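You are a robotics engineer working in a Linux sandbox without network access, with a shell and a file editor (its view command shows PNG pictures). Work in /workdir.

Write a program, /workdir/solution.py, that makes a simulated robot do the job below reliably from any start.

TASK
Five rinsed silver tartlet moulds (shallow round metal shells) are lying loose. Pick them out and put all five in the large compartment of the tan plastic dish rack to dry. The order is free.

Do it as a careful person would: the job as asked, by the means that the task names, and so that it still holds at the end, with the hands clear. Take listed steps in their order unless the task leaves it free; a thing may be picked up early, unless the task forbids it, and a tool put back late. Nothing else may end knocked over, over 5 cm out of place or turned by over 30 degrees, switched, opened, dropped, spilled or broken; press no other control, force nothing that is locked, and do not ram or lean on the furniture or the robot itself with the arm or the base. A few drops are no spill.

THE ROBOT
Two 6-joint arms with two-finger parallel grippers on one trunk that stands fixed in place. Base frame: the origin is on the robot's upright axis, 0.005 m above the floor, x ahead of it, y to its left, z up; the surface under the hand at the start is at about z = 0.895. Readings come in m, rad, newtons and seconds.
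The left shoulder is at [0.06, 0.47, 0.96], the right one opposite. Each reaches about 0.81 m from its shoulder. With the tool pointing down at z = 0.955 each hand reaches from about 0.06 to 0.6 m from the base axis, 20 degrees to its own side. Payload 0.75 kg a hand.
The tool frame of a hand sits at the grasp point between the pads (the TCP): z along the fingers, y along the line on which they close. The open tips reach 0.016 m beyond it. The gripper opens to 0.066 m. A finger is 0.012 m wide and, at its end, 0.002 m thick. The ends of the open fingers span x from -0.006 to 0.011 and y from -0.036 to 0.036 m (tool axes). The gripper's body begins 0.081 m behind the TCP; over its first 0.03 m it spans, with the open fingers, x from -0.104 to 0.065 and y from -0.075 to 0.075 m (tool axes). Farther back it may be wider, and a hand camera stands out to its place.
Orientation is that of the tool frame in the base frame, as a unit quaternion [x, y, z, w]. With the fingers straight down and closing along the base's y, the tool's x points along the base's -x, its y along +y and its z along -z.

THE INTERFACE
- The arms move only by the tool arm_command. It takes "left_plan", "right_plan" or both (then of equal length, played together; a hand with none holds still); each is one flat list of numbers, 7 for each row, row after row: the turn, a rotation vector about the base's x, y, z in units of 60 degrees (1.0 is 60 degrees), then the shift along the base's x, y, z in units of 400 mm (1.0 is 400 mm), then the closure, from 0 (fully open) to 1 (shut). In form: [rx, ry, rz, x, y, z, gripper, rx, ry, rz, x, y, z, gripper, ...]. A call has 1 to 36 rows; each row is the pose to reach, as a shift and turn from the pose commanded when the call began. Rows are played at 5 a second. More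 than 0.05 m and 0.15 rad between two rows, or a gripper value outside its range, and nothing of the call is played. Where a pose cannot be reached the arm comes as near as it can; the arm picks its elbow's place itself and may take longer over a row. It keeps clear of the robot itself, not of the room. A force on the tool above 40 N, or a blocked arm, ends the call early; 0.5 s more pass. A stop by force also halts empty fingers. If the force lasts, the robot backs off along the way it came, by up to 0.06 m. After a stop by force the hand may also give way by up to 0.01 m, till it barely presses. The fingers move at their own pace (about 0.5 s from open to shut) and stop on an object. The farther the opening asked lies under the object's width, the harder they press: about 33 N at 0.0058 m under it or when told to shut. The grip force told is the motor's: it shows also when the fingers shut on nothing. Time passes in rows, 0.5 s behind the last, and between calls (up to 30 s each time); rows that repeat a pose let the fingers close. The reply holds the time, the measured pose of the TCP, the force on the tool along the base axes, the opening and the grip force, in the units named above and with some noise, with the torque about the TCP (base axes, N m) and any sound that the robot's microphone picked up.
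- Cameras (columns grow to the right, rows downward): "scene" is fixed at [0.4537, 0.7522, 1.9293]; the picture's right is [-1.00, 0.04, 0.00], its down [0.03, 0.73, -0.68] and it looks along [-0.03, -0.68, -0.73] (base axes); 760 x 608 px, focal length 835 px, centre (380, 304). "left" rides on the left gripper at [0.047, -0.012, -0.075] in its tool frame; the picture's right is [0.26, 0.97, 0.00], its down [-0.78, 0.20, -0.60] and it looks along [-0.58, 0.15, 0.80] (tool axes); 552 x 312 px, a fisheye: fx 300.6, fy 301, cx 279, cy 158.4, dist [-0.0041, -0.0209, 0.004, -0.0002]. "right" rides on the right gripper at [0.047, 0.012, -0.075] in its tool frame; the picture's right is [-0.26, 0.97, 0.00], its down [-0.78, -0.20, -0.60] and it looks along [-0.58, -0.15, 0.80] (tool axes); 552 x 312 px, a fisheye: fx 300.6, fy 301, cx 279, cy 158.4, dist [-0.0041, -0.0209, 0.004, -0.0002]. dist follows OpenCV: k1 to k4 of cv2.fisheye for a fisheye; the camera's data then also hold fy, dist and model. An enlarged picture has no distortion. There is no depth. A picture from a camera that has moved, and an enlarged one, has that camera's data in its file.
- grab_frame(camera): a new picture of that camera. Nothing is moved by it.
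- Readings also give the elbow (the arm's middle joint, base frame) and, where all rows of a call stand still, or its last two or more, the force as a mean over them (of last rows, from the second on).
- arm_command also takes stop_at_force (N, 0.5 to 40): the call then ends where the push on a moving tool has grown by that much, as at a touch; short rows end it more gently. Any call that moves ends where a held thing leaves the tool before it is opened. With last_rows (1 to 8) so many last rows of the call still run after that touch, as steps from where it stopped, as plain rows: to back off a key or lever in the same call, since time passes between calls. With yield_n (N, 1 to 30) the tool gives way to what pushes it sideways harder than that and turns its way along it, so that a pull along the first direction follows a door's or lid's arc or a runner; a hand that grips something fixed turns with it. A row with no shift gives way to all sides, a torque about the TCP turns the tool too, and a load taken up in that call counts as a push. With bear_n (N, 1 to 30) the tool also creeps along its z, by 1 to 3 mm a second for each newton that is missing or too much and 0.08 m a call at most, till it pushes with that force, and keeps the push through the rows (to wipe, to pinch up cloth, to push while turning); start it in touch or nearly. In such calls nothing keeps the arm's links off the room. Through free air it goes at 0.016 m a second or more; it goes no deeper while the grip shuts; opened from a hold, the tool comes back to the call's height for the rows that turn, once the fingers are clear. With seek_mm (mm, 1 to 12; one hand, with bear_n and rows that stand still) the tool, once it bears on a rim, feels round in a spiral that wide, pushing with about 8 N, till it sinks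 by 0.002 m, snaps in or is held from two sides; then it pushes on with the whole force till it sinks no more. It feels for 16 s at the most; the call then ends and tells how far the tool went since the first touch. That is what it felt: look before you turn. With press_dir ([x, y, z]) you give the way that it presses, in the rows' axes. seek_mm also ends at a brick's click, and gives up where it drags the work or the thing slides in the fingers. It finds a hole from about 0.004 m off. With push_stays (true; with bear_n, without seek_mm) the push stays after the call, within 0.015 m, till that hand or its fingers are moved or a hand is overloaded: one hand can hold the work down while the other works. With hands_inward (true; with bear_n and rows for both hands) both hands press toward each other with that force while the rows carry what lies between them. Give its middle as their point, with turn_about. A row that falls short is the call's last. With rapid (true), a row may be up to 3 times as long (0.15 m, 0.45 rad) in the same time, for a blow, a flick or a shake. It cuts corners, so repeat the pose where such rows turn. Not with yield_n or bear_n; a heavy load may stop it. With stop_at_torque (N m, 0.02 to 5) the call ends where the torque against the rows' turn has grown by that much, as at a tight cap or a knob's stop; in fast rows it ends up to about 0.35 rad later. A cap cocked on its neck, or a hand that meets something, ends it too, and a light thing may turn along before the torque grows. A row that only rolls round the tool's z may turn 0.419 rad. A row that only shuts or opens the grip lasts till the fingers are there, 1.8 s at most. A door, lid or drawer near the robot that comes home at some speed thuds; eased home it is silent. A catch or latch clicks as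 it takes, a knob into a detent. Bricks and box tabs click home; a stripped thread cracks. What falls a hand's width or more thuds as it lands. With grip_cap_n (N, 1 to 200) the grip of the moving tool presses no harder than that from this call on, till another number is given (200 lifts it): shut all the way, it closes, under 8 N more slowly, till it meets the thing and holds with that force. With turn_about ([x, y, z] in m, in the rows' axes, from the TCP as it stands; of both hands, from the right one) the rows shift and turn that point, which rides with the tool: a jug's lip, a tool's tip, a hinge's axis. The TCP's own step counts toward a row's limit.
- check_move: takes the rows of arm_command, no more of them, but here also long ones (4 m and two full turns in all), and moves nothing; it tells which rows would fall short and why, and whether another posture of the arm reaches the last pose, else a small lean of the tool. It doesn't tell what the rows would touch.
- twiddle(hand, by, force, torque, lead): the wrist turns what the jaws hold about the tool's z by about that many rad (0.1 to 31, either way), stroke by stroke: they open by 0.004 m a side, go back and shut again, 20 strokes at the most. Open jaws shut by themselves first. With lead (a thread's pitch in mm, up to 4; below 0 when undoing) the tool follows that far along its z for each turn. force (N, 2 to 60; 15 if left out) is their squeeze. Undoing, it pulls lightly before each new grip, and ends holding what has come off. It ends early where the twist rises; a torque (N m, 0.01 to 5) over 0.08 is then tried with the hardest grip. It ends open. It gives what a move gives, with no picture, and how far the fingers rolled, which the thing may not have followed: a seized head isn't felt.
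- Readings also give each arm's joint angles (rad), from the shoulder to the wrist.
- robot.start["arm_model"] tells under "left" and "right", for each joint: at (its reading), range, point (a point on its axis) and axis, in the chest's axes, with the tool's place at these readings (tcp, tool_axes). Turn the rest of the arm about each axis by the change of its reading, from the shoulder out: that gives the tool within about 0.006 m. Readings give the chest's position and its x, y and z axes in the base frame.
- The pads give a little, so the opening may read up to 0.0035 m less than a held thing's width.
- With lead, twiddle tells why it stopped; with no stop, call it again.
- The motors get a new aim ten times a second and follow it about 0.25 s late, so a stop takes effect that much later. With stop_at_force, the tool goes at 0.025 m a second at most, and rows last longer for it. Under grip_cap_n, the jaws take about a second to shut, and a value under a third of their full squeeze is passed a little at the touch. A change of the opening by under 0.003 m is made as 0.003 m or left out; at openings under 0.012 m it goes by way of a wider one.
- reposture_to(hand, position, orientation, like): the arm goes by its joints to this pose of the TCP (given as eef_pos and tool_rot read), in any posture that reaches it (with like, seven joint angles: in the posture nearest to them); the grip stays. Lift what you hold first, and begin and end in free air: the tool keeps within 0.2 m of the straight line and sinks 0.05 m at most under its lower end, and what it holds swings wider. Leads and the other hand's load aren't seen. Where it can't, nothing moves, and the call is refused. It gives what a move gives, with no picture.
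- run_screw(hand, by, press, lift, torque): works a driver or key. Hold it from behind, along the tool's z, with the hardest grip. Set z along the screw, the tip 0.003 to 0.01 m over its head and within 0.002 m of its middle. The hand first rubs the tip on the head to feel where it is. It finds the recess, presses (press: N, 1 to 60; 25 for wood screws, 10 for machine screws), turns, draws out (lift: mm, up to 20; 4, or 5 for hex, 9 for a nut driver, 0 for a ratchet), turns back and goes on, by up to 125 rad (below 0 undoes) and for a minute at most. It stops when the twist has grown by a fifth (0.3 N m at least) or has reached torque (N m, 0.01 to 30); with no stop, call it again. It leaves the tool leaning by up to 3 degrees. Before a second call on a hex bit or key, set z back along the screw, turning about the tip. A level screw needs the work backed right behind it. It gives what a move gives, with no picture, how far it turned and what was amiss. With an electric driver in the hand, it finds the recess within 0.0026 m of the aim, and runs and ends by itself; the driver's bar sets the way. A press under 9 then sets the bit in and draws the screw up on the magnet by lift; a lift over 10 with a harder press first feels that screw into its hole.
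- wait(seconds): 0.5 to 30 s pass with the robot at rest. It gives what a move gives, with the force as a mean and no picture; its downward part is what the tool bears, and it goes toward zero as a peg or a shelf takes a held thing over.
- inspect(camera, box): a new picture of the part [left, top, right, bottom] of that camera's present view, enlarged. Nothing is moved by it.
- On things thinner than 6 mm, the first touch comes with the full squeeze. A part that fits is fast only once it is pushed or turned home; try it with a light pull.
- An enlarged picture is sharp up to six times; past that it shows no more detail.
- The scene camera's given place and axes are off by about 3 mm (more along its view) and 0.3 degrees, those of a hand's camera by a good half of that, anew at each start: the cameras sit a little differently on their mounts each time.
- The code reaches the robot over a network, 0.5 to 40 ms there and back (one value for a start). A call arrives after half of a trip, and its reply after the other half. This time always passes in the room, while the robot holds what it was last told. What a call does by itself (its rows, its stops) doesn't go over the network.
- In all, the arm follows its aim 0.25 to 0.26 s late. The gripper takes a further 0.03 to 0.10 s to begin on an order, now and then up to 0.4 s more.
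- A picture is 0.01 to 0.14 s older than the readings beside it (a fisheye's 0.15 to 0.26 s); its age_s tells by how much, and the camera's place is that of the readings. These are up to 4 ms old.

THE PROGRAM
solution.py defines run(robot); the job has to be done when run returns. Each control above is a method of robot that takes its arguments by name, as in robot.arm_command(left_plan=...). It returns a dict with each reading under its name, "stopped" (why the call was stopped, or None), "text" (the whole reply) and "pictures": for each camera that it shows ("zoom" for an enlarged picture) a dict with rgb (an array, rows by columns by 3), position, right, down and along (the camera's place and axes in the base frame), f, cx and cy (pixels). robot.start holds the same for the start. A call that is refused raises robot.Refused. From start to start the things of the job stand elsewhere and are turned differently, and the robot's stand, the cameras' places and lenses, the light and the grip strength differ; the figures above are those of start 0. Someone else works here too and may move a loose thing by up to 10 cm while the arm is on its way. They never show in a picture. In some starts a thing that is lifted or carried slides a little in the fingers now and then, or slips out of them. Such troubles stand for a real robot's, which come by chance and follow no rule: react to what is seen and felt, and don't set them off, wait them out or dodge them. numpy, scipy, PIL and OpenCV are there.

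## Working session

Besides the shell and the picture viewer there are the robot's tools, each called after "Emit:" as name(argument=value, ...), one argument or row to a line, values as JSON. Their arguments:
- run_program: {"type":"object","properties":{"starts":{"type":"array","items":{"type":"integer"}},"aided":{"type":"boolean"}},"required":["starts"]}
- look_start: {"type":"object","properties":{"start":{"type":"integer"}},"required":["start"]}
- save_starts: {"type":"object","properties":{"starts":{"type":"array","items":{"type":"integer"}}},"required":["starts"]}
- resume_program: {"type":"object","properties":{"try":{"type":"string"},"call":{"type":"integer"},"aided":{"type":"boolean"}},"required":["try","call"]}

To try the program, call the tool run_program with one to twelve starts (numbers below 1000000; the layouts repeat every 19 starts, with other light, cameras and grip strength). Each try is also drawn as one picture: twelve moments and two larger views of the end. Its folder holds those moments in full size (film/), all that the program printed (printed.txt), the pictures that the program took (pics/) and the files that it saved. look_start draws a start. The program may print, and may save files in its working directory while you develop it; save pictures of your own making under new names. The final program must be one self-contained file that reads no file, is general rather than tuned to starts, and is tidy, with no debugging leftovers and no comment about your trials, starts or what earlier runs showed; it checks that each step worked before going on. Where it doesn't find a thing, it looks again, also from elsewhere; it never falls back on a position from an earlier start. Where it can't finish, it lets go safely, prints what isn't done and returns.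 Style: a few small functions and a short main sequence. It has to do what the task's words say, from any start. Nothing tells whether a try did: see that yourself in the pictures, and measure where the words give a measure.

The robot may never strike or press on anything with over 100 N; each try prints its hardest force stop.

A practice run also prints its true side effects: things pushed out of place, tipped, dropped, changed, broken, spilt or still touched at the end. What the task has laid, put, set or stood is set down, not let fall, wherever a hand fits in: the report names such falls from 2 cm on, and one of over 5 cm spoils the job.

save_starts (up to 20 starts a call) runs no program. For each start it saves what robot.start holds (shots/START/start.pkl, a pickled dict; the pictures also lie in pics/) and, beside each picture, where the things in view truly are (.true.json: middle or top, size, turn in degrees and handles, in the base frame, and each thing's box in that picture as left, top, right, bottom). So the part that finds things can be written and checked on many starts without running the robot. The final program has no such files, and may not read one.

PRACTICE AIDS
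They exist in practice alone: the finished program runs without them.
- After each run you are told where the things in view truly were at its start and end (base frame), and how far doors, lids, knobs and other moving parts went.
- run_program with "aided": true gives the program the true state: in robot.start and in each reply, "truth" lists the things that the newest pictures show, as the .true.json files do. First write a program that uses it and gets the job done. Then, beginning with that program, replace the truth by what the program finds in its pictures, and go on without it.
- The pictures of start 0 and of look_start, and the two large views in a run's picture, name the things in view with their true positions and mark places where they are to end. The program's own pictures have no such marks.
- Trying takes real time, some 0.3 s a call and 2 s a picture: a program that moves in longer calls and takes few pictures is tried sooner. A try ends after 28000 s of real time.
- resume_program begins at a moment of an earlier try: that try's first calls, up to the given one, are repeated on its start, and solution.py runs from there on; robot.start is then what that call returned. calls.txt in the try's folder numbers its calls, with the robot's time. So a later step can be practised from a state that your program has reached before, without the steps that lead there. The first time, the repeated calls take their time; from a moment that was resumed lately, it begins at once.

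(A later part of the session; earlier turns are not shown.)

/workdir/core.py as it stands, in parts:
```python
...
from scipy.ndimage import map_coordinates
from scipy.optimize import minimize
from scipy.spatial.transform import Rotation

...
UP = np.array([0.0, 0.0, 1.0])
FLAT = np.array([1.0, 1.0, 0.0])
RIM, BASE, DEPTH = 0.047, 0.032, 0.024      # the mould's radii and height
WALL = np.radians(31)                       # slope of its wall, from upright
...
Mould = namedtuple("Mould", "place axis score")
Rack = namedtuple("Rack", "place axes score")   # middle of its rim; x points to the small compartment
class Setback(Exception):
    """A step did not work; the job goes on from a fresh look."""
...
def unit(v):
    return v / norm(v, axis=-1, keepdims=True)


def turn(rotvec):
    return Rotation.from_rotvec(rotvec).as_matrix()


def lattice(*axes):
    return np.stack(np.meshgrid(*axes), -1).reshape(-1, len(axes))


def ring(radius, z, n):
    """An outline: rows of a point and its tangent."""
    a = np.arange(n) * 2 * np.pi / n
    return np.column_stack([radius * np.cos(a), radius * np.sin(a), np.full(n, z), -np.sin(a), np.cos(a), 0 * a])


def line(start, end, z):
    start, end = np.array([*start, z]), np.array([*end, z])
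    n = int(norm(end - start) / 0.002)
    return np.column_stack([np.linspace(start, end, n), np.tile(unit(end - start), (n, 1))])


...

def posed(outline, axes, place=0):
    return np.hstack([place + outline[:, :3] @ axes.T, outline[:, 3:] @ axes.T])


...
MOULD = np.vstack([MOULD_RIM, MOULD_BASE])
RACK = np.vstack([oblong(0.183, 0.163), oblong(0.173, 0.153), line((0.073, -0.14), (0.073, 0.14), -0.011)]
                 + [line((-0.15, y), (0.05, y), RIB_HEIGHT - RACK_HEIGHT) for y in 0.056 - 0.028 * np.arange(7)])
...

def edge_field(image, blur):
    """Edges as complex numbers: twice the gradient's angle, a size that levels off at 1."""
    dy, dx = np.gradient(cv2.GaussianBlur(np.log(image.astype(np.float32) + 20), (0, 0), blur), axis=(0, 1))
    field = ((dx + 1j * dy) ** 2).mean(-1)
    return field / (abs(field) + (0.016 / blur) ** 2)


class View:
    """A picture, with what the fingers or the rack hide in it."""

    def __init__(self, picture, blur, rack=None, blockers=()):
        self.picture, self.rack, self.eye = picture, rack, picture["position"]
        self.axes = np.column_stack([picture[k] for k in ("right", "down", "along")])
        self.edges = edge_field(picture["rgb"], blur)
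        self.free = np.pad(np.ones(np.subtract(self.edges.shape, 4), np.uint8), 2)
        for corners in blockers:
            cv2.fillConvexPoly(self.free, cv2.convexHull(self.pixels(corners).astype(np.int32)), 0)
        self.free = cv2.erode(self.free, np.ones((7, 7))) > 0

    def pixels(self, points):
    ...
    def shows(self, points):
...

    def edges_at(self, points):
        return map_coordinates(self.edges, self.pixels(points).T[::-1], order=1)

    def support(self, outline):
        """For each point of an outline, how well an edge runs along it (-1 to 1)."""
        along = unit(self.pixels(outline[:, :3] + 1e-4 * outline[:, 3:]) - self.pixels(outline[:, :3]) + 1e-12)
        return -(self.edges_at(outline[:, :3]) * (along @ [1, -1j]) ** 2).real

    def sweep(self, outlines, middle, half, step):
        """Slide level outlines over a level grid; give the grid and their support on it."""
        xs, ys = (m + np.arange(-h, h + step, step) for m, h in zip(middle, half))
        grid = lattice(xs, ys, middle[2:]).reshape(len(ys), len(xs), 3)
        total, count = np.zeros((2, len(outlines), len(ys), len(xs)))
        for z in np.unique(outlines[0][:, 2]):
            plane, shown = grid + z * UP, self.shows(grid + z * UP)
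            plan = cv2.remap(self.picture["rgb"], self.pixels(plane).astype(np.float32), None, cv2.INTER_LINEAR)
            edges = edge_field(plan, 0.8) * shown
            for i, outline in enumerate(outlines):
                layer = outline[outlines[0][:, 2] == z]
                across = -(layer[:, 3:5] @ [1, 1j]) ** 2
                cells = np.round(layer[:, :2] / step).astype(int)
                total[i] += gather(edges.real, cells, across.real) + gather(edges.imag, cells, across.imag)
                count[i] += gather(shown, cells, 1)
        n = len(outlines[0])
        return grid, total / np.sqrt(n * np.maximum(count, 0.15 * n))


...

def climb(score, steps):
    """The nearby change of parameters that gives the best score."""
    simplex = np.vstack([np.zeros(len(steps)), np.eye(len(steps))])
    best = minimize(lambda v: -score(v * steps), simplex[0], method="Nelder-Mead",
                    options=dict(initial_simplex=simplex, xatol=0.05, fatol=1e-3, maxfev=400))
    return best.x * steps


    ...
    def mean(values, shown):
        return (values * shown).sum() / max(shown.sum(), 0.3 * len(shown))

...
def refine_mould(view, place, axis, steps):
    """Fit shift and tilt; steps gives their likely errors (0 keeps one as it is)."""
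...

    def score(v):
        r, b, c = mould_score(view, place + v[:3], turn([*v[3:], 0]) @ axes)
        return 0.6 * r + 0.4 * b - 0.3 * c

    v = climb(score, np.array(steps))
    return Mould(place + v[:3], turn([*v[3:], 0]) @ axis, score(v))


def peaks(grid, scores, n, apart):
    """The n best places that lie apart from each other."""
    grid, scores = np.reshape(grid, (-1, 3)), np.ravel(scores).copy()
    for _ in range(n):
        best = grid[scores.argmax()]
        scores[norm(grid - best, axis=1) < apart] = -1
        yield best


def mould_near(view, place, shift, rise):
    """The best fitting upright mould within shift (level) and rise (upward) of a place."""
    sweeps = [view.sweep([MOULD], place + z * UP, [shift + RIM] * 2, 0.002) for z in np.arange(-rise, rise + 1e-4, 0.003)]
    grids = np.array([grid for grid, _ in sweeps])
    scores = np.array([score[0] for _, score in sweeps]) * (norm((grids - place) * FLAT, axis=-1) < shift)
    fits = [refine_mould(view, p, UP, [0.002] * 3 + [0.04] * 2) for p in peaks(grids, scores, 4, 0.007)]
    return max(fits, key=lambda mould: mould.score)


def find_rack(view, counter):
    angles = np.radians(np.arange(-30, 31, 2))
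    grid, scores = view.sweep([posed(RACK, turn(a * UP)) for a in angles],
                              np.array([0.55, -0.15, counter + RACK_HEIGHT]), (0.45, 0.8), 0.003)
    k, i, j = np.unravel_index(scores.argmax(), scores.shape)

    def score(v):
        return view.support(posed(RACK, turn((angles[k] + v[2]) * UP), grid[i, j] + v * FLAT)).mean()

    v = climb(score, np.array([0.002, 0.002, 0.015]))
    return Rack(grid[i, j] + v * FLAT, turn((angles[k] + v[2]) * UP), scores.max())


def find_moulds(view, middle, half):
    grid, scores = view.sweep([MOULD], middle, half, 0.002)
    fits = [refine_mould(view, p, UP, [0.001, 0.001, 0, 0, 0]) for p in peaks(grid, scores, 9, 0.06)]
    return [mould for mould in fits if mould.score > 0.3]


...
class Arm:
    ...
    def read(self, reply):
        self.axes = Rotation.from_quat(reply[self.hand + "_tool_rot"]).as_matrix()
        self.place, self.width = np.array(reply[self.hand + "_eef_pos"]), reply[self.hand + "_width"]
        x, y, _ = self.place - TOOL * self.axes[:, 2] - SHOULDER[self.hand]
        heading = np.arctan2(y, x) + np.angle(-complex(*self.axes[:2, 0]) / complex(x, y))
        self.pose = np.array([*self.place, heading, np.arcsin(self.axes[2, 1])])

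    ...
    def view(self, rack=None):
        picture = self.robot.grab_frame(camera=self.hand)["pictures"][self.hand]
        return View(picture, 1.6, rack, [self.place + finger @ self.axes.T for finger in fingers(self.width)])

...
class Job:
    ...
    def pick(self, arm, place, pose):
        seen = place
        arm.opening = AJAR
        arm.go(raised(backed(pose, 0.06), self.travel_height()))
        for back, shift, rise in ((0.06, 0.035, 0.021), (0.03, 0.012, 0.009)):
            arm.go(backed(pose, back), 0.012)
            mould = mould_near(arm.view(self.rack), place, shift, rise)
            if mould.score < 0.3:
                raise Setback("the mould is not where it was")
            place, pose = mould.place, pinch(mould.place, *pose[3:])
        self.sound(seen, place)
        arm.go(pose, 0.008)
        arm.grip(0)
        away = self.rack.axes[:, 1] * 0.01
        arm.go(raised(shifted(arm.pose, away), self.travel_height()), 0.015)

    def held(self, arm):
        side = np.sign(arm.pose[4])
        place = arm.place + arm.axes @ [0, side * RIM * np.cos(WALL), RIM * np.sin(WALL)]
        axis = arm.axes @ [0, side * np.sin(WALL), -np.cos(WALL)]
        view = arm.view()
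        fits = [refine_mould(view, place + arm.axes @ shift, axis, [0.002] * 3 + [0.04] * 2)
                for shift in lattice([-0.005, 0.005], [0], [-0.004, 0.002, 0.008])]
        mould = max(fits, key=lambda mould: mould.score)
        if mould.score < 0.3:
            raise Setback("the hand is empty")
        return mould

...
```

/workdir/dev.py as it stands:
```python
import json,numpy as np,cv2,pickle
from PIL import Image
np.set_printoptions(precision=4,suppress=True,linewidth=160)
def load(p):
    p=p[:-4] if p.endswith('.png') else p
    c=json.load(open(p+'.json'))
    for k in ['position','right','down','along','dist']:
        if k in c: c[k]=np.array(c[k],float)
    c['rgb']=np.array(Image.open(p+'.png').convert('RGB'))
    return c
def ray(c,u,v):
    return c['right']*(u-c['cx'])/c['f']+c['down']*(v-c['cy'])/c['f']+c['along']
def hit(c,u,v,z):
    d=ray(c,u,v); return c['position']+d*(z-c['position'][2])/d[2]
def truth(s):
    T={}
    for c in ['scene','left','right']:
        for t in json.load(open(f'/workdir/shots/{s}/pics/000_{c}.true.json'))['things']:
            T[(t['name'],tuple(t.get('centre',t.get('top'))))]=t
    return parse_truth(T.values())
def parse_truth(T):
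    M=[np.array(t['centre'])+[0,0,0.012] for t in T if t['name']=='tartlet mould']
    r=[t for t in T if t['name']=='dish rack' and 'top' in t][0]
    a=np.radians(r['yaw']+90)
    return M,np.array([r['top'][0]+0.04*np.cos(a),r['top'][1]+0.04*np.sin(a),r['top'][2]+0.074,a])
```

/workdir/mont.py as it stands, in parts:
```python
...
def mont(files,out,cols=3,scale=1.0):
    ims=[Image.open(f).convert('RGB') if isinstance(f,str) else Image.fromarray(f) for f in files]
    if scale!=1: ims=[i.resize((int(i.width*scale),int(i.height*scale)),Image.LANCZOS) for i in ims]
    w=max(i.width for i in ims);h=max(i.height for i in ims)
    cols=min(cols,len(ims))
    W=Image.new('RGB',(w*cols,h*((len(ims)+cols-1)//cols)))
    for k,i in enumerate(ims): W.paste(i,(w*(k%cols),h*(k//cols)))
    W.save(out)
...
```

```bash
cd /workdir; sed 's/loose \[\[.*\]\] racked/../' runs/006_start0/log.txt | cut -c1-150 | head -75
```

```text
   #3 look rack [561, -146, 978] 0.86 .. 0 rackerr [-2, -14, 2] FALSE [[450, 339, 924]]
#3 CHOOSE right [385, 75, 924] [-71.  31.]
   #6 near [393, 93, 920] sc 0.82 tilt 3 err [5, 6, -2] ttilt 0
   #8 near [393, 92, 920] sc 0.75 tilt 1 err [5, 4, -2] ttilt 0
   #9 go err [0, 1, 0] 0.008
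   #12 held [395, 90, 1031] sc 0.70 tilt 4 err [7, 1, -5] ttilt 2 tool [-6, 41, 23] w 0.0036
   #13 look rack [569, -129, 974] 0.84 .. 0 rackerr [7, 2, -2] FALSE [[458, 357, 920]]
   #16 held [588, -88, 992] sc 0.76 tilt 2 err [3, 2, -4] ttilt 5 tool [-5, 40, 20] w 0.0036
   #17 go err [-1, 1, 0] 0.008
   #19 go err [2, 2, 2] 0.008
   #20 near [586, -80, 955] sc 0.81 tilt 2 err [5, 3, -7] ttilt 0
   #23 look rack [570, -129, 974] 0.80 .. 1 rackerr [7, 2, -2] FALSE [[455, 356, 920]]
#23 CHOOSE left [488, 80, 920] [ 68. -31.]
   #26 near [486, 79, 914] sc 0.79 tilt 2 err [2, 4, -8] ttilt 0
   #28 near [488, 80, 913] sc 0.72 tilt 0 err [5, 5, -9] ttilt 0
   #29 go err [0, -1, 5] 0.008
   #32 held [489, 85, 1026] sc 0.69 tilt 3 err [1, -1, -5] ttilt 3 tool [3, -40, 20] w 0.0017
   #33 look rack [570, -131, 971] 0.68 .. 1 rackerr [7, 0, -5] FALSE [[458, 357, 917]]
   #36 held [368, 88, 947] sc 0.76 tilt 3 err [2, 1, -3] ttilt 1 tool [3, -40, 21] w 0.0017
   #37 go err [0, -1, 2] 0.008
   #39 go err [0, 1, -2] 0.008
   #40 near [370, 91, 924] sc 0.86 tilt 2 err [1, 5, 2] ttilt 5
   #43 look rack [570, -131, 971] 0.80 .. 1 rackerr [7, 1, -5] FALSE [[460, 357, 917]]
#43 CHOOSE right [373, 91, 917] [131. -31.]
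   #46 near [370, 97, 913] sc 0.82 tilt 9 err [2, 10, -9] ttilt 5
   #48 near [367, 97, 917] sc 0.67 tilt 7 err [-1, 11, -5] ttilt 5
   #49 go err [-1, 1, 0] 0.008
   #52 held [375, 109, 1017] sc 0.78 tilt 2 err [4, 10, -8] ttilt 1 tool [6, -40, 29] w 0.0017
   #53 look rack [570, -129, 971] 0.79 .. 1 rackerr [7, 2, -5] FALSE [[458, 359, 917]]
   #56 held [447, -233, 980] sc 0.83 tilt 7 err [6, -3, -6] ttilt 9 tool [4, -38, 26] w 0.0017
   #57 go err [1, 1, -1] 0.008
   #59 go err [-3, 0, 0] 0.008
   #60 near [454, -224, 958] sc 0.87 tilt 2 err [8, -2, -4] ttilt 0
   #63 look rack [570, -129, 971] 0.76 .. 2 rackerr [7, 2, -5] FALSE [[957, 133, 917], [460, 359, 917]]
#63 CHOOSE left [434, 177, 917] [-128.   31.]
   #66 near [432, 171, 914] sc 0.78 tilt 1 err [2, 1, -8] ttilt 0
   #68 near [434, 173, 915] sc 0.75 tilt 0 err [4, 2, -7] ttilt 0
   #69 go err [-1, 1, 5] 0.008
   #72 held [442, 178, 1020] sc 0.81 tilt 3 err [7, -2, -8] ttilt 1 tool [0, 42, 28] w 0.004
   #73 look rack [570, -131, 970] 0.74 .. 2 rackerr [7, 0, -6] FALSE [[441, 116, 916], [460, 358, 916]]
   #76 held [367, 93, 948] sc 0.79 tilt 3 err [-1, 6, 0] ttilt 1 tool [0, 37, 17] w 0.004
   #77 go err [0, -1, 3] 0.008
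   #79 go err [1, 0, -3] 0.008
   #80 near [371, 87, 921] sc 0.75 tilt 2 err [2, 6, -1] ttilt 5
   #83 look rack [570, -131, 970] 0.76 .. 2 rackerr [7, 0, -6] FALSE [[462, 357, 916]]
#83 CHOOSE right [373, 84, 916] [-69.  31.]
   #86 near [378, 86, 921] sc 0.80 tilt 2 err [8, 5, -1] ttilt 5
   #88 near [369, 88, 927] sc 0.73 tilt 7 err [-1, 8, 5] ttilt 5
   #89 go err [0, 0, 0] 0.008
   #92 held [379, 100, 1016] sc 0.74 tilt 1 err [8, 2, -4] ttilt 3 tool [-4, 40, 34] w 0.0017
   #93 look rack [570, -132, 971] 0.74 .. 2 rackerr [7, -1, -5]
   #96 held [451, -86, 967] sc 0.79 tilt 3 err [0, 1, -7] ttilt 4 tool [1, 37, 31] w 0.0017
   #97 go err [1, 0, 1] 0.008
   #99 go err [1, 1, 1] 0.008
   #100 near [452, -85, 953] sc 0.85 tilt 0 err [0, 5, -9] ttilt 0
   #103 look rack [570, -132, 971] 0.69 .. 3 rackerr [7, -1, -5] FALSE [[461, 356, 917]]
#103 CHOOSE left [540, 172, 917] [-122.   31.]
   #106 near [536, 171, 918] sc 0.80 tilt 1 err [0, 3, -4] ttilt 0
   #108 near [538, 172, 918] sc 0.78 tilt 1 err [3, 4, -4] ttilt 0
   #109 go err [1, 2, 3] 0.008
   #112 held [542, 178, 1021] sc 0.81 tilt 1 err [4, 0, -6] ttilt 2 tool [-3, 40, 25] w 0.003
   #113 look rack [569, -132, 971] 0.68 .. 3 rackerr [6, -1, -5] FALSE [[557, 115, 917]]
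   #116 held [364, 87, 947] sc 0.75 tilt 2 err [1, 6, -1] ttilt 2 tool [-4, 37, 20] w 0.003
   #117 go err [0, 1, 2] 0.008
   #119 go err [2, 0, -2] 0.008
   #120 near [374, 82, 918] sc 0.66 tilt 2 err [5, -1, -4] ttilt 5
   #123 look rack [569, -132, 971] 0.69 .. 3 rackerr [6, -1, -5] FALSE [[956, 130, 917], [457, 355, 917]]
#123 CHOOSE right [372, 86, 917] [131. -31.]
   #126 near [369, 93, 912] sc 0.80 tilt 9 err [2, 10, -10] ttilt 5
   #128 near [367, 92, 914] sc 0.82 tilt 10 err [0, 9, -7] ttilt 5
   #129 go err [-1, 1, 2] 0.008
   #132 held [381, 101, 1012] sc 0.79 tilt 6 err [6, 12, -9] ttilt 5 tool [12, -40, 34] w 0.0017
   #133 look rack [569, -132, 971] 0.68 .. 3 rackerr [6, -1, -5] FALSE [[460, 356, 917]]
   #136 held [577, -228, 983] sc 0.82 tilt 8 err [3, 7, 1] ttilt 5 tool [10, -34, 24] w 0.0017
   #137 go err [1, 1, 3] 0.008
```

View /workdir/runs/006_start0/film.png

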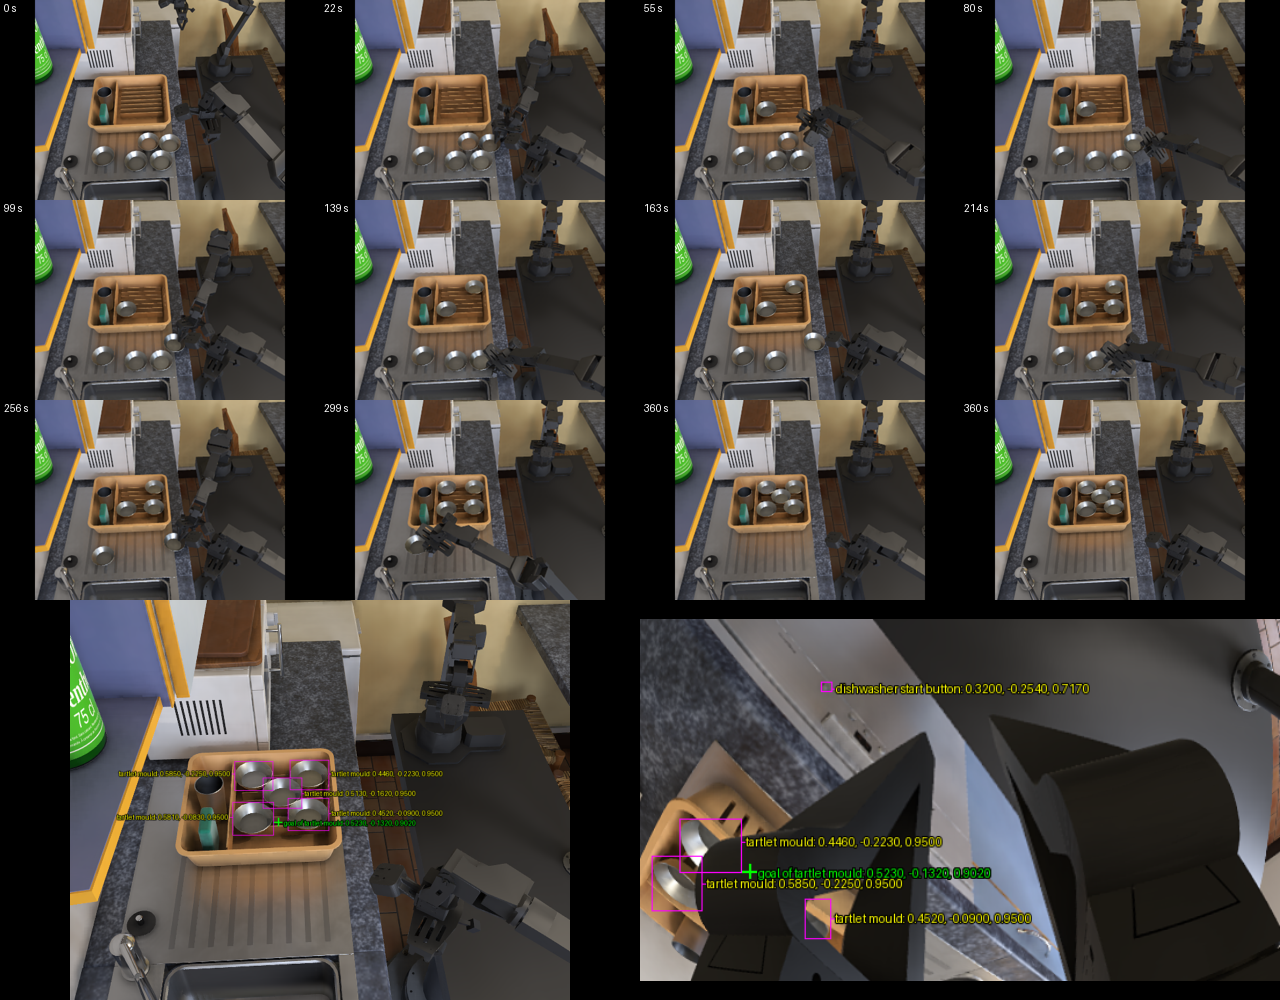

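```bash
cd /workdir; cat >> dev.py <<'E'
import glob
def shots(run):
    L=pickle.load(open(f'{run}/log.pkl','rb'))
    F=[f for f in sorted(glob.glob(f'{run}/pics/*.png')) if '/000_' not in f]
    assert len(F)==len(L),(run,len(F),len(L))
    for l,f in zip(L,F): l['file']=f; l['run']=run
    return L
def pic_of(l):
    return {**l['pic'],'rgb':np.array(Image.open(l['file']).convert('RGB'))}
class FakeShot:
    def __init__(s,l): s.start=l['last']; s.l=l
    def grab_frame(s,camera): return {'pictures':{camera:pic_of(s.l)}}
def draw(view,outs,scale=2,crop=None):
    im=cv2.resize((255*(view.picture['rgb']/255)**.7).astype(np.uint8),None,fx=scale,fy=scale,interpolation=cv2.INTER_CUBIC)
    for pts,col in outs:
        for q in view.pixels(pts[:,:3]): cv2.circle(im,tuple(np.round((q+.5)*scale-.5).astype(int)),1,col,-1)
    return im if crop is None else im[crop[1]*scale:crop[3]*scale,crop[0]*scale:crop[2]*scale]
E
cat > t5.py <<'E'
from dev import *; from core import *; from mont import mont
L={l['n']:l for l in shots('runs/006_start0')}
ims=[]
for n in [48,72,76,88,128,132,136,68]:
    l=L[n]; arm=Arm(FakeShot(l),l['cam']); v=arm.view()
    t=min((np.array(t['centre'])+.012*UP for t in l['truth'] if t['name']=='tartlet mould'),key=lambda c:norm(c-arm.place-.06*arm.axes[:,2]))
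    m=Job.held(None,arm) if 'held' in l['by'] else mould_near(v,t,.015,.012)
    A=Rotation.align_vectors([m.axis],[UP])[0].as_matrix()
    u=int(np.clip(v.pixels(m.place)[0]-125,0,302))
    ims.append(draw(v,[(posed(MOULD[::2],A,m.place),(255,0,0))],2,(u,0,u+250,190)))
mont(ims,'pics/v.png',4)
E
python t5.py
```

```text
(no output)
```

View /workdir/pics/v.png

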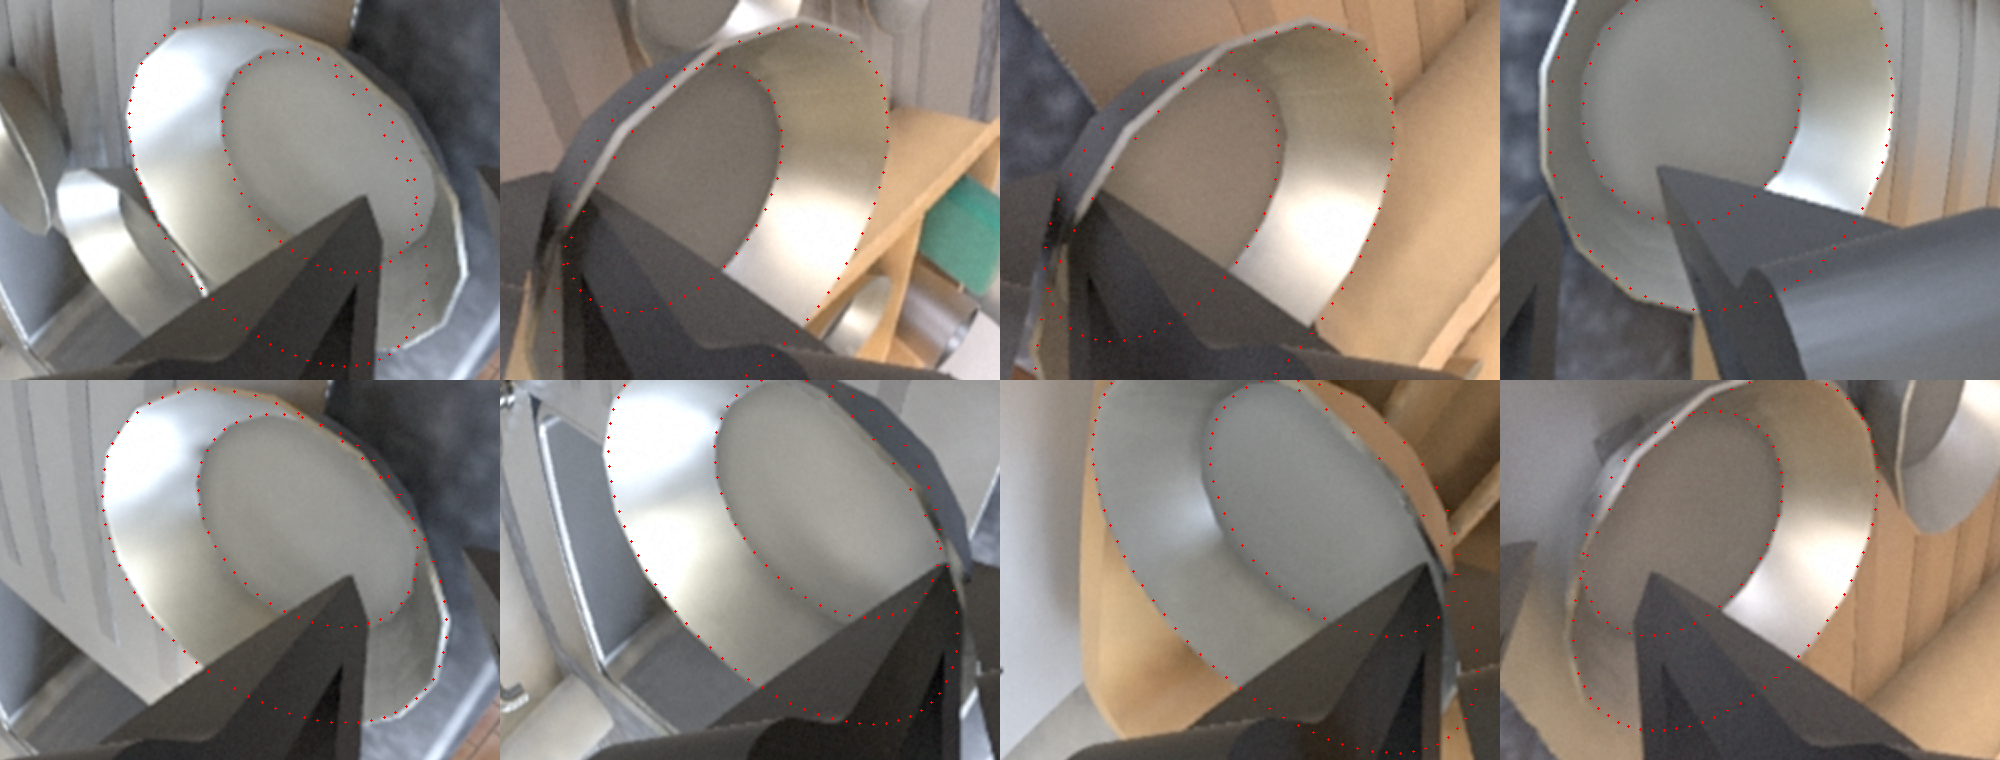

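```bash
cd /workdir; cat > ed.py <<'E'
import re
class Ed:
    def __init__(s,f='core.py'): s.f=f; s.s=open(f).read()
    def rep(s,a,b,n=1):
        assert s.s.count(a)>=1,a
        assert n!=1 or s.s.count(a)==1,('many',a)
        s.s=s.s.replace(a,b); return s
    def span(s,a,b,new):
        i=s.s.index(a); j=s.s.index(b,i+1) if b else len(s.s); s.s=s.s[:i]+new+s.s[j:]; return s
    def save(s): open(s.f,'w').write(s.s)
E
python - <<'E'
from ed import Ed
e=Ed()
e.span('def ring(','def line(','''def ring(radius, z, per_side):
    """The outline of the mould's wall at one height: rows of a point and its tangent."""
    corners = radius * np.exp(2j * np.pi * np.arange(SIDES + 1) / SIDES)
    sides = np.repeat(np.diff(corners), per_side)
    points = np.repeat(corners[:-1], per_side) + sides * np.tile((np.arange(per_side) + 0.5) / per_side, SIDES)
    return np.array([(p.real, p.imag, z, t.real, t.imag, 0) for p, t in zip(points, sides / abs(sides))])


''')
e.rep('RIM, BASE, DEPTH = 0.047, 0.032, 0.024 ','SIDES, RIM, BASE, DEPTH = 14, 0.0476, 0.0325, 0.024 ')
e.span('def posed(','RACK = ','''def posed(outline, axes, place=np.zeros(3)):
    """An outline at one pose or at each of many."""
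    points, tangents = (part @ np.swapaxes(axes, -1, -2) for part in (outline[:, :3], outline[:, 3:]))
    return np.concatenate([place[..., None, :] + points, tangents], -1)


MOULD = np.vstack([ring(RIM, 0, 6), ring(BASE, 0.0012 - DEPTH, 4)])
ON_RIM = MOULD[:, 2] == 0
''')
e.span('def edge_field','class View','''def edge_field(image, blur, crest=1):
    """Edges as complex numbers: twice the gradient's angle, and a size near 1 on an edge's crest."""
    dy, dx = np.gradient(cv2.GaussianBlur(np.log(image.astype(np.float32) + 20), (0, 0), blur), axis=(0, 1))
    field = ((dx + 1j * dy) ** 2).mean(-1)
    return field / (cv2.dilate(abs(field), np.ones((crest, crest))) + (0.014 / blur) ** 2)


''')
e.rep('edge_field(picture["rgb"], blur)','edge_field(picture["rgb"], blur, 3)')
e.span('    def edges_at','    def sweep','''    def support(self, outline):
        """For each point of an outline, how well an edge runs along it (-1 to 1)."""
        uv = self.pixels(outline[..., :3])
        along = unit(self.pixels(outline[..., :3] + 1e-4 * outline[..., 3:]) - uv + 1e-12) @ [1, -1j]
        return -(map_coordinates(self.edges, [uv[..., 1], uv[..., 0]], order=1) * along ** 2).real

''')
e.span('def climb','def peaks','''def evolve(score, seeds, spread, size):
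    """The parameters near the seeds that score best; score takes many sets of them at once."""
    rng = np.random.default_rng(0)
    crowd = np.resize(seeds, (size, len(spread))) + rng.uniform(-1, 1, (size, len(spread))) * spread
    low, high, scores = crowd.min(0) - spread, crowd.max(0) + spread, score(crowd)
    for _ in range(20 + size // 3):
        leaders = crowd[rng.choice(np.argsort(scores)[-size // 5:], size)]
        steps = leaders - crowd + rng.permutation(crowd) - rng.permutation(crowd)
        trials = np.clip(crowd + rng.uniform(0.2, 0.9, (size, 1)) * steps, low, high)
        trial_scores = score(trials)
        better = trial_scores > scores
        crowd[better], scores[better] = trials[better], trial_scores[better]
    return crowd[scores.argmax()]


def mould_support(view, places, axes):
    """For moulds at many poses: the edge support of each outline point, and whether it is in sight."""
    outlines = posed(MOULD, axes, places)
    eyes = (view.eye - places)[:, None] @ axes
    at_rim = MOULD[:, :3] + (eyes - MOULD[:, :3]) * DEPTH / np.maximum(eyes[..., 2:] + DEPTH, 1e-3)
    shown = view.shows(outlines[..., :3]) & (ON_RIM | (norm(at_rim[..., :2], axis=-1) < RIM - 0.003))
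    return view.support(outlines) * shown, shown


def fit_mould(view, places, axis, spread, size):
    """The best fitting mould near any of these places; spread is the doubt in x, y, z and tilt."""
    upright = Rotation.align_vectors([axis], [UP])[0].as_matrix()

    def axes_of(v):
        return upright @ turn(v[:, 3:] * FLAT) @ turn(v[:, 3:] * UP)

    def score(v):
        support, shown = mould_support(view, v[:, :3], axes_of(v))
        return (support - 0.25 * shown).sum(-1)

    best = evolve(score, [[*p, 0, 0, 0] for p in places], np.array([*spread, spread[3], np.pi / SIDES]), size)[None]
    (support,), (shown,) = mould_support(view, best[:, :3], axes_of(best))
    rim, floor = (support[part].sum() / max(shown[part].sum(), 0.25 * part.sum()) for part in (ON_RIM, ~ON_RIM))
    global LAST; LAST=(axes_of(best)[0],rim,floor,shown[ON_RIM].mean(),shown[~ON_RIM].mean(),score(best)[0])
    return Mould(best[0, :3], axes_of(best)[0, :, 2], min(rim, floor + 0.1))


''')
e.span('    fits = [refine_mould(view, p, UP, [0.002]','def find_rack','''    return fit_mould(view, list(peaks(grids, scores, 6, 0.007)), UP, [0.003, 0.003, 0.003, 0.12], 240)


''')
e.span('''    def score(v):
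        return view.support(posed(RACK''','def find_moulds','''    def score(v):
        return view.support(posed(RACK[::3], turn(v * UP), grid[i, j] + v * FLAT)).mean(-1)

    best = evolve(score, [[0, 0, angles[k]]], np.array([0.003, 0.003, 0.02]), 30)
    return Rack(grid[i, j] + best * FLAT, turn(best * UP), scores.max())


''')
e.rep('refine_mould(view, p, UP, [0.001, 0.001, 0, 0, 0])','fit_mould(view, [p], UP, [0.002, 0.002, 0, 0.05], 40)')
e.span('        view = arm.view()\n        fits','        if mould.score < 0.3:\n            raise Setback("the hand','''        mould = fit_mould(arm.view(), place + lattice([-0.008, 0, 0.008], [0], [-0.002, 0.006]) @ arm.axes.T,
                          axis, [0.004, 0.004, 0.004, 0.15], 240)
''')
e.rep('from scipy.optimize import minimize\n','')
e.save()
E
cat > t6.py <<'E'
from dev import *; import core; from core import *; from mont import mont
import time,sys
L=shots('runs/006_start0'); ims=[]; o=''
for l in L:
    if l['cam']=='scene': continue
    arm=Arm(FakeShot(l),l['cam']); v=arm.view(); t0=time.time()
    T=min((t for t in l['truth'] if t['name']=='tartlet mould'),key=lambda t:norm(t['centre']-arm.place-arm.axes@[0,np.sign(arm.pose[4])*.04,.06]))
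    t=np.array(T['centre'])+.012*UP
    m=Job.held(None,arm) if 'held' in l['by'] else mould_near(v,t,.03,.018)
    A=core.LAST[0]
    f=lambda v:'%3d%4d%4d'%tuple(np.round(v*1000))
    o+=f"{'H' if 'held' in l['by'] else 'N'} {m.score:.2f} e{f(m.place-.012*m.axis-T['centre'])} t{np.degrees(np.arccos(m.axis[2])):2.0f}/{T['tilt']}"+(f" [{f((m.place-arm.place)@arm.axes)}]" if 'held' in l['by'] else '')+' | '
    if l['n']%20==0: print(o,round(time.time()-t0,1)); o=''
    u=int(np.clip(v.pixels(m.place)[0]-125,0,302))
    if l['n'] in [48,72,76,136]: ims.append(draw(v,[(posed(MOULD,A,m.place),(255,0,0))],2,(u,0,u+250,190)))
mont(ims,'pics/v.png',4)
E
python t6.py
```

```text
N 0.69 e 14   2  -9 t 5/0 | N 0.70 e 10   4 -10 t 9/0 | H 0.57 e 13   3  -9 t 5/2 [ -5  43  30] | H 0.69 e 12   5 -12 t 7/5 [ -7  42  31] | N 0.60 e 12   0 -13 t 8/0 |  0.8
N 0.65 e  9   7 -17 t 3/0 | N 0.61 e 13   7 -17 t 6/0 | H 0.63 e 14   4 -17 t 9/3 [ -6 -40  35] | H 0.62 e  7   3  -7 t 5/1 [ -3 -37  25] | N 0.81 e  6   3  -4 t 6/5 |  0.8
N 0.59 e  2   8  -8 t11/5 | N 0.57 e  0   8  -7 t10/5 | H 0.73 e  5  12  -9 t 6/1 [  5 -39  30] | H 0.69 e  6 -10  -9 t 6/9 [  6 -43  32] | N 0.68 e  8  -5  -7 t 4/0 |  0.9
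N 0.66 e  2   1  -7 t 1/0 | N 0.56 e  4   2  -7 t 1/0 | H 0.70 e  7  -2  -8 t 3/1 [  0  42  28] | H 0.69 e  6  -2  -7 t 2/1 [  0  42  28] | N 0.67 e  2   3  -3 t 5/5 |  0.9
N 0.67 e 12  -1  -9 t 9/5 | N 0.75 e  6   4  -6 t11/5 | H 0.71 e 12   3  -8 t 5/3 [ -4  41  40] | H 0.72 e -4   7 -12 t 6/4 [  1  41  40] | N 0.76 e -3   8 -15 t 4/0 |  0.9
N 0.72 e  2   2  -7 t 1/0 | N 0.67 e  4   3  -5 t 2/0 | H 0.71 e  7  -1  -7 t 1/2 [ -3  41  28] | H 0.72 e  7  -1  -6 t 0/2 [ -3  41  28] | N 0.68 e  1   4  -2 t 4/5 |  0.9
N 0.63 e  1   8  -8 t 9/5 | N 0.47 e -2   7  -5 t 9/5 | H 0.74 e  5  13  -7 t 7/5 [ 10 -42  33] | H 0.81 e  4   5   0 t 6/5 [ 11 -35  25] | N 0.57 e  4   4   2 t 2/0 |  0.8
N 0.68 e  2   1  -6 t 2/0 | N 0.68 e  4   1  -4 t 1/0 | H 0.67 e  9  -3  -8 t 3/3 [ -1  42  35] | H 0.71 e  7  -1  -7 t 3/3 [ -1  41  34] | N 0.70 e  2   4  -2 t 4/5 |  0.9
N 0.63 e  2   8  -8 t11/5 | N 0.58 e  0   9  -7 t10/5 | H 0.69 e  6  14  -9 t 2/1 [  0 -43  31] | H 0.72 e  0   7   0 t 4/2 [  2 -34  25] | N 0.62 e  9   6  -5 t 6/0 |  0.8
```

View /workdir/pics/v.png

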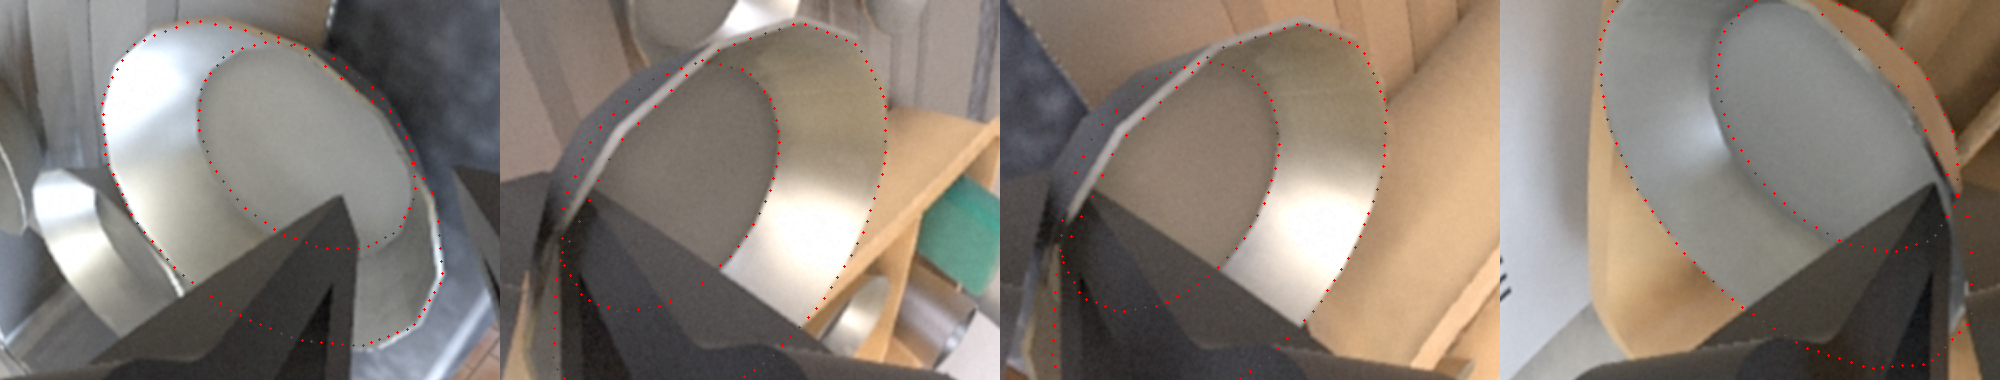

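```bash
cd /workdir; cat > t7.py <<'E'
from dev import *; import core; from core import *; from mont import mont
c=load('runs/002_start0/pics/001_zoom'); v=View(c,1.0)
ims=[]
for p in [(0.4255,0.158,.922),(0.384,0.075,.922)]:
    O=ring(.048,0,8)
    b=evolve(lambda q:v.support(posed(O,turn(q[:,3:]*UP),q[:,:3])).mean(-1),[[*p,0]],np.array([.002,.002,.003,.3]),400)
    print(b)
    A=turn(b[3]*UP)
    print([(round(r*1000,1),round(float(v.support(posed(ring(r,0,8),A,b[:3])).mean()),2)) for r in np.arange(.045,.0495,.00025).tolist()])
    best=max((v.support(posed(ring(r,z,8),A,b[:3])).mean(),r,z) for r in np.arange(.029,.035,.0002) for z in np.arange(-.025,-.018,.0002)); print(best)
    ims.append(draw(v,[(posed(O,A,b[:3]),(255,0,0)),(posed(ring(*best[1:],6),A,b[:3]),(0,255,0))],2,(*(v.pixels(b[:3]).astype(int)-[170,160]).clip(0),*(v.pixels(b[:3]).astype(int)+[170,160]))))
mont(ims,'pics/v.png',4)
E
python t7.py
```

```text
[0.4258 0.1543 0.9175 0.2047]
[(45.0, -0.01), (45.2, 0.01), (45.5, 0.03), (45.8, 0.04), (46.0, 0.04), (46.2, 0.06), (46.5, 0.08), (46.8, 0.13), (47.0, 0.19), (47.2, 0.25), (47.5, 0.33), (47.8, 0.44), (48.0, 0.49), (48.2, 0.4), (48.5, 0.29), (48.8, 0.22), (49.0, 0.24), (49.2, 0.24), (49.5, 0.2)]
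(np.float64(0.458608540751879), np.float64(0.03279999999999998), np.float64(-0.020600000000000028))
[0.3842 0.0734 0.921  0.2472]
[(45.0, 0.0), (45.2, 0.02), (45.5, 0.04), (45.8, 0.08), (46.0, 0.09), (46.2, 0.1), (46.5, 0.12), (46.8, 0.16), (47.0, 0.22), (47.2, 0.27), (47.5, 0.34), (47.8, 0.43), (48.0, 0.48), (48.2, 0.4), (48.5, 0.28), (48.8, 0.22), (49.0, 0.21), (49.2, 0.19), (49.5, 0.14)]
(np.float64(0.49726582813312004), np.float64(0.03279999999999998), np.float64(-0.02040000000000003))
```

```bash
cd /workdir; python -c "
from dev import *; from mont import mont
a=load('runs/002_start0/pics/001_zoom')['rgb'][275:590,235:585]
L={l['n']:l for l in shots('runs/006_start0')}
b=pic_of(L[88])['rgb'][0:180,260:480]
mont([cv2.resize(a,None,fx=2.5,fy=2.5,interpolation=cv2.INTER_CUBIC),cv2.resize(b,None,fx=4,fy=4,interpolation=cv2.INTER_CUBIC)],'pics/v.png',2)"
```

```text
(no output)
```

View /workdir/pics/v.png

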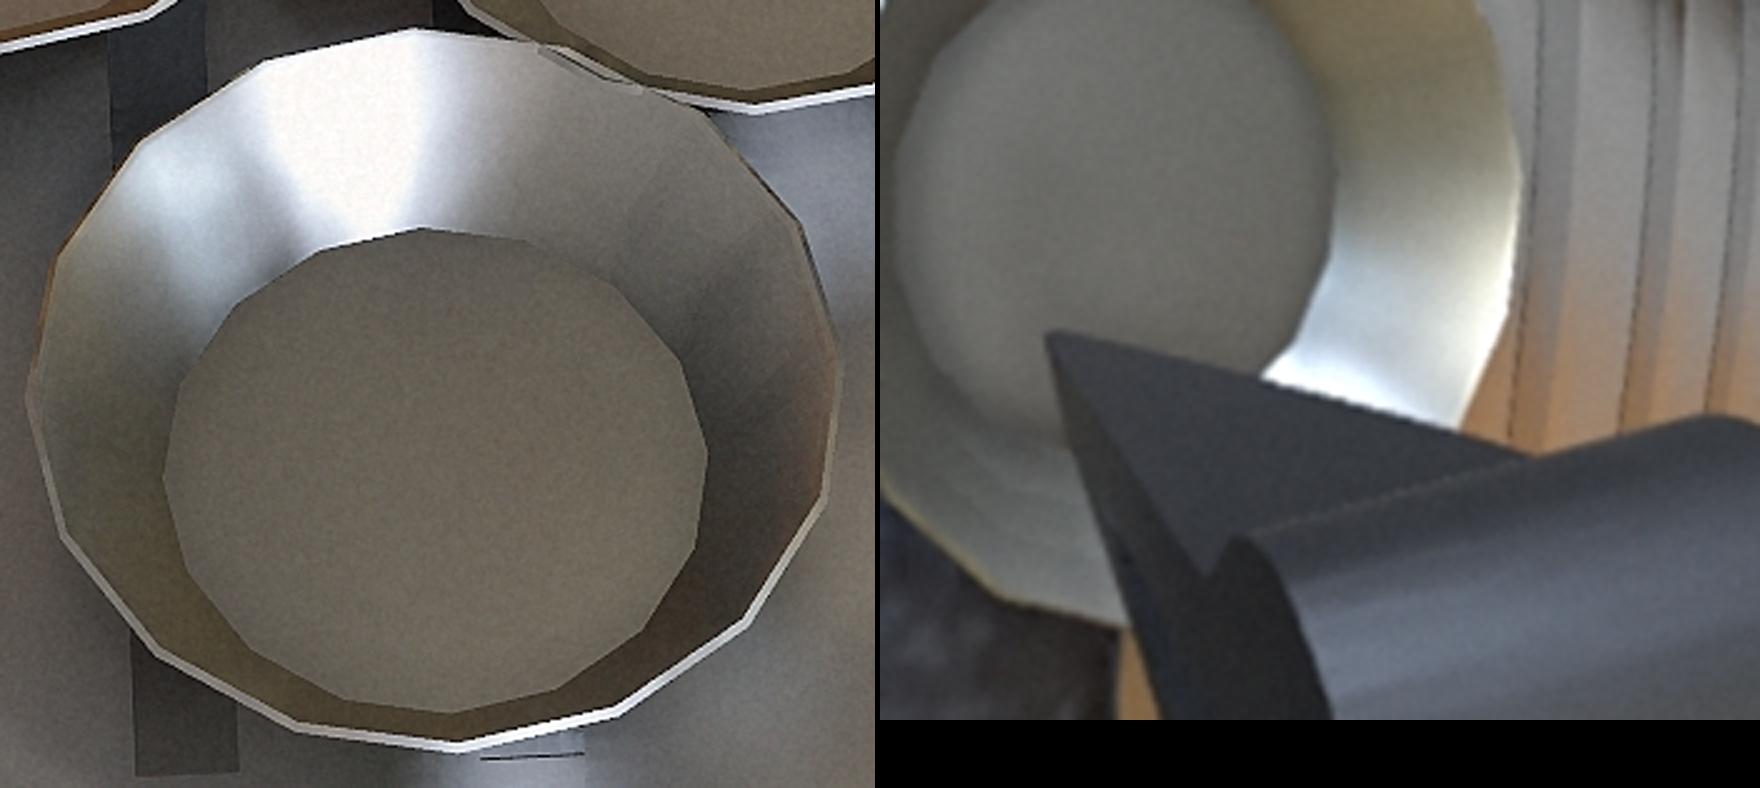

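```bash
cd /workdir; python - <<'E'
from ed import Ed
e=Ed()
e.rep('14, 0.0476, 0.0325, 0.024','14, 0.047, 0.0322, 0.024')
e.span('MOULD = np','RACK = ','''MOULD = np.vstack([ring(RIM, 0, 6), ring(BASE, -0.0198, 4), ring(BASE - 0.001, -DEPTH, 4)])
ON_RIM, ON_FLOOR, ON_FOOT = (MOULD[:, 2] == z for z in np.unique(MOULD[:, 2])[::-1])
''')
e.span('    eyes = (view.eye','    return view.support(outlines)','''    rays = (view.eye - places)[:, None] @ axes - MOULD[:, :3]
    at_rim = norm(MOULD[:, :2] - rays[..., :2] * MOULD[:, 2:3] / np.maximum(rays[..., 2:], 1e-3), axis=-1)
    clear = ON_RIM | (ON_FLOOR & (at_rim < RIM - 0.003)) | (ON_FOOT & (at_rim > RIM + 0.003))
    shown = view.shows(outlines[..., :3]) & clear
''')
e.rep('for part in (ON_RIM, ~ON_RIM))','for part in (ON_RIM, ON_FLOOR))').rep('shown[~ON_RIM].mean()','shown[ON_FLOOR].mean()')
e.rep('sweep([MOULD]','sweep([MOULD[~ON_FOOT]]',0)
e.save()
E
python t6.py
```

```text
N 0.63 e  5   4  -1 t 4/0 | N 0.62 e  4   5  -3 t 2/0 | H 0.66 e  1   3  -2 t 3/2 [ -1  38  19] | H 0.68 e  2   0  -6 t10/5 [ -6  36  19] | N 0.67 e  4   3  -7 t 3/0 |  1.4
N 0.68 e  2   5  -9 t 1/0 | N 0.64 e  1   6  -9 t 4/0 | H 0.68 e  2   7  -3 t 4/3 [ -5 -39  17] | H 0.72 e  1   6   0 t 2/1 [ -1 -37  17] | N 0.80 e  1   5   1 t 4/5 |  1.4
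N 0.65 e  0   6  -6 t10/5 | N 0.69 e -1   6  -6 t10/5 | H 0.65 e -2   4  -3 t 4/1 [  6 -35  20] | H 0.68 e  5   2  -3 t 7/9 [  6 -35  22] | N 0.70 e  7   0  -2 t 2/0 |  1.4
N 0.66 e -1   5  -4 t 1/0 | N 0.60 e  1   6  -3 t 2/0 | H 0.65 e  0   5  -3 t 1/1 [  1  36  19] | H 0.65 e  0   9   0 t 2/1 [  1  35  16] | N 0.65 e  1   7  -2 t 5/5 |  1.2
N 0.72 e  1   5   1 t 5/5 | N 0.67 e  3   5  -2 t 9/5 | H 0.72 e  2   4  -1 t 4/3 [  1  38  29] | H 0.78 e  0   3 -10 t 4/4 [  0  37  35] | N 0.77 e  0   2  -8 t 1/0 |  1.3
N 0.68 e -1   5  -3 t 1/0 | N 0.65 e  1   6  -3 t 1/0 | H 0.67 e -2   6  -2 t 2/2 [ -2  35  18] | H 0.65 e  1   9   0 t 3/2 [ -2  35  17] | N 0.66 e  1   6  -1 t 4/5 |  1.3
N 0.69 e -1   6  -6 t10/5 | N 0.68 e -1   7  -6 t10/5 | H 0.64 e -2   5  -3 t 8/5 [ 11 -35  24] | H 0.57 e  3   5   0 t 6/5 [ 11 -35  25] | N 0.63 e  5   4   1 t 4/0 |  1.5
N 0.66 e  0   3  -4 t 1/0 | N 0.66 e  2   4  -3 t 1/0 | H 0.70 e -2   5   0 t 2/3 [  0  35  22] | H 0.64 e  1   9  -1 t 2/3 [  0  35  23] | N 0.67 e  1   7  -2 t 6/5 |  1.4
N 0.65 e -2   4  -3 t 9/5 | N 0.68 e -1   7  -6 t 9/5 | H 0.71 e -2   6  -5 t 5/1 [  1 -35  21] | H 0.65 e  1   6  -1 t 3/2 [  2 -35  27] | N 0.70 e  3   6   1 t 1/0 |  1.2
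```

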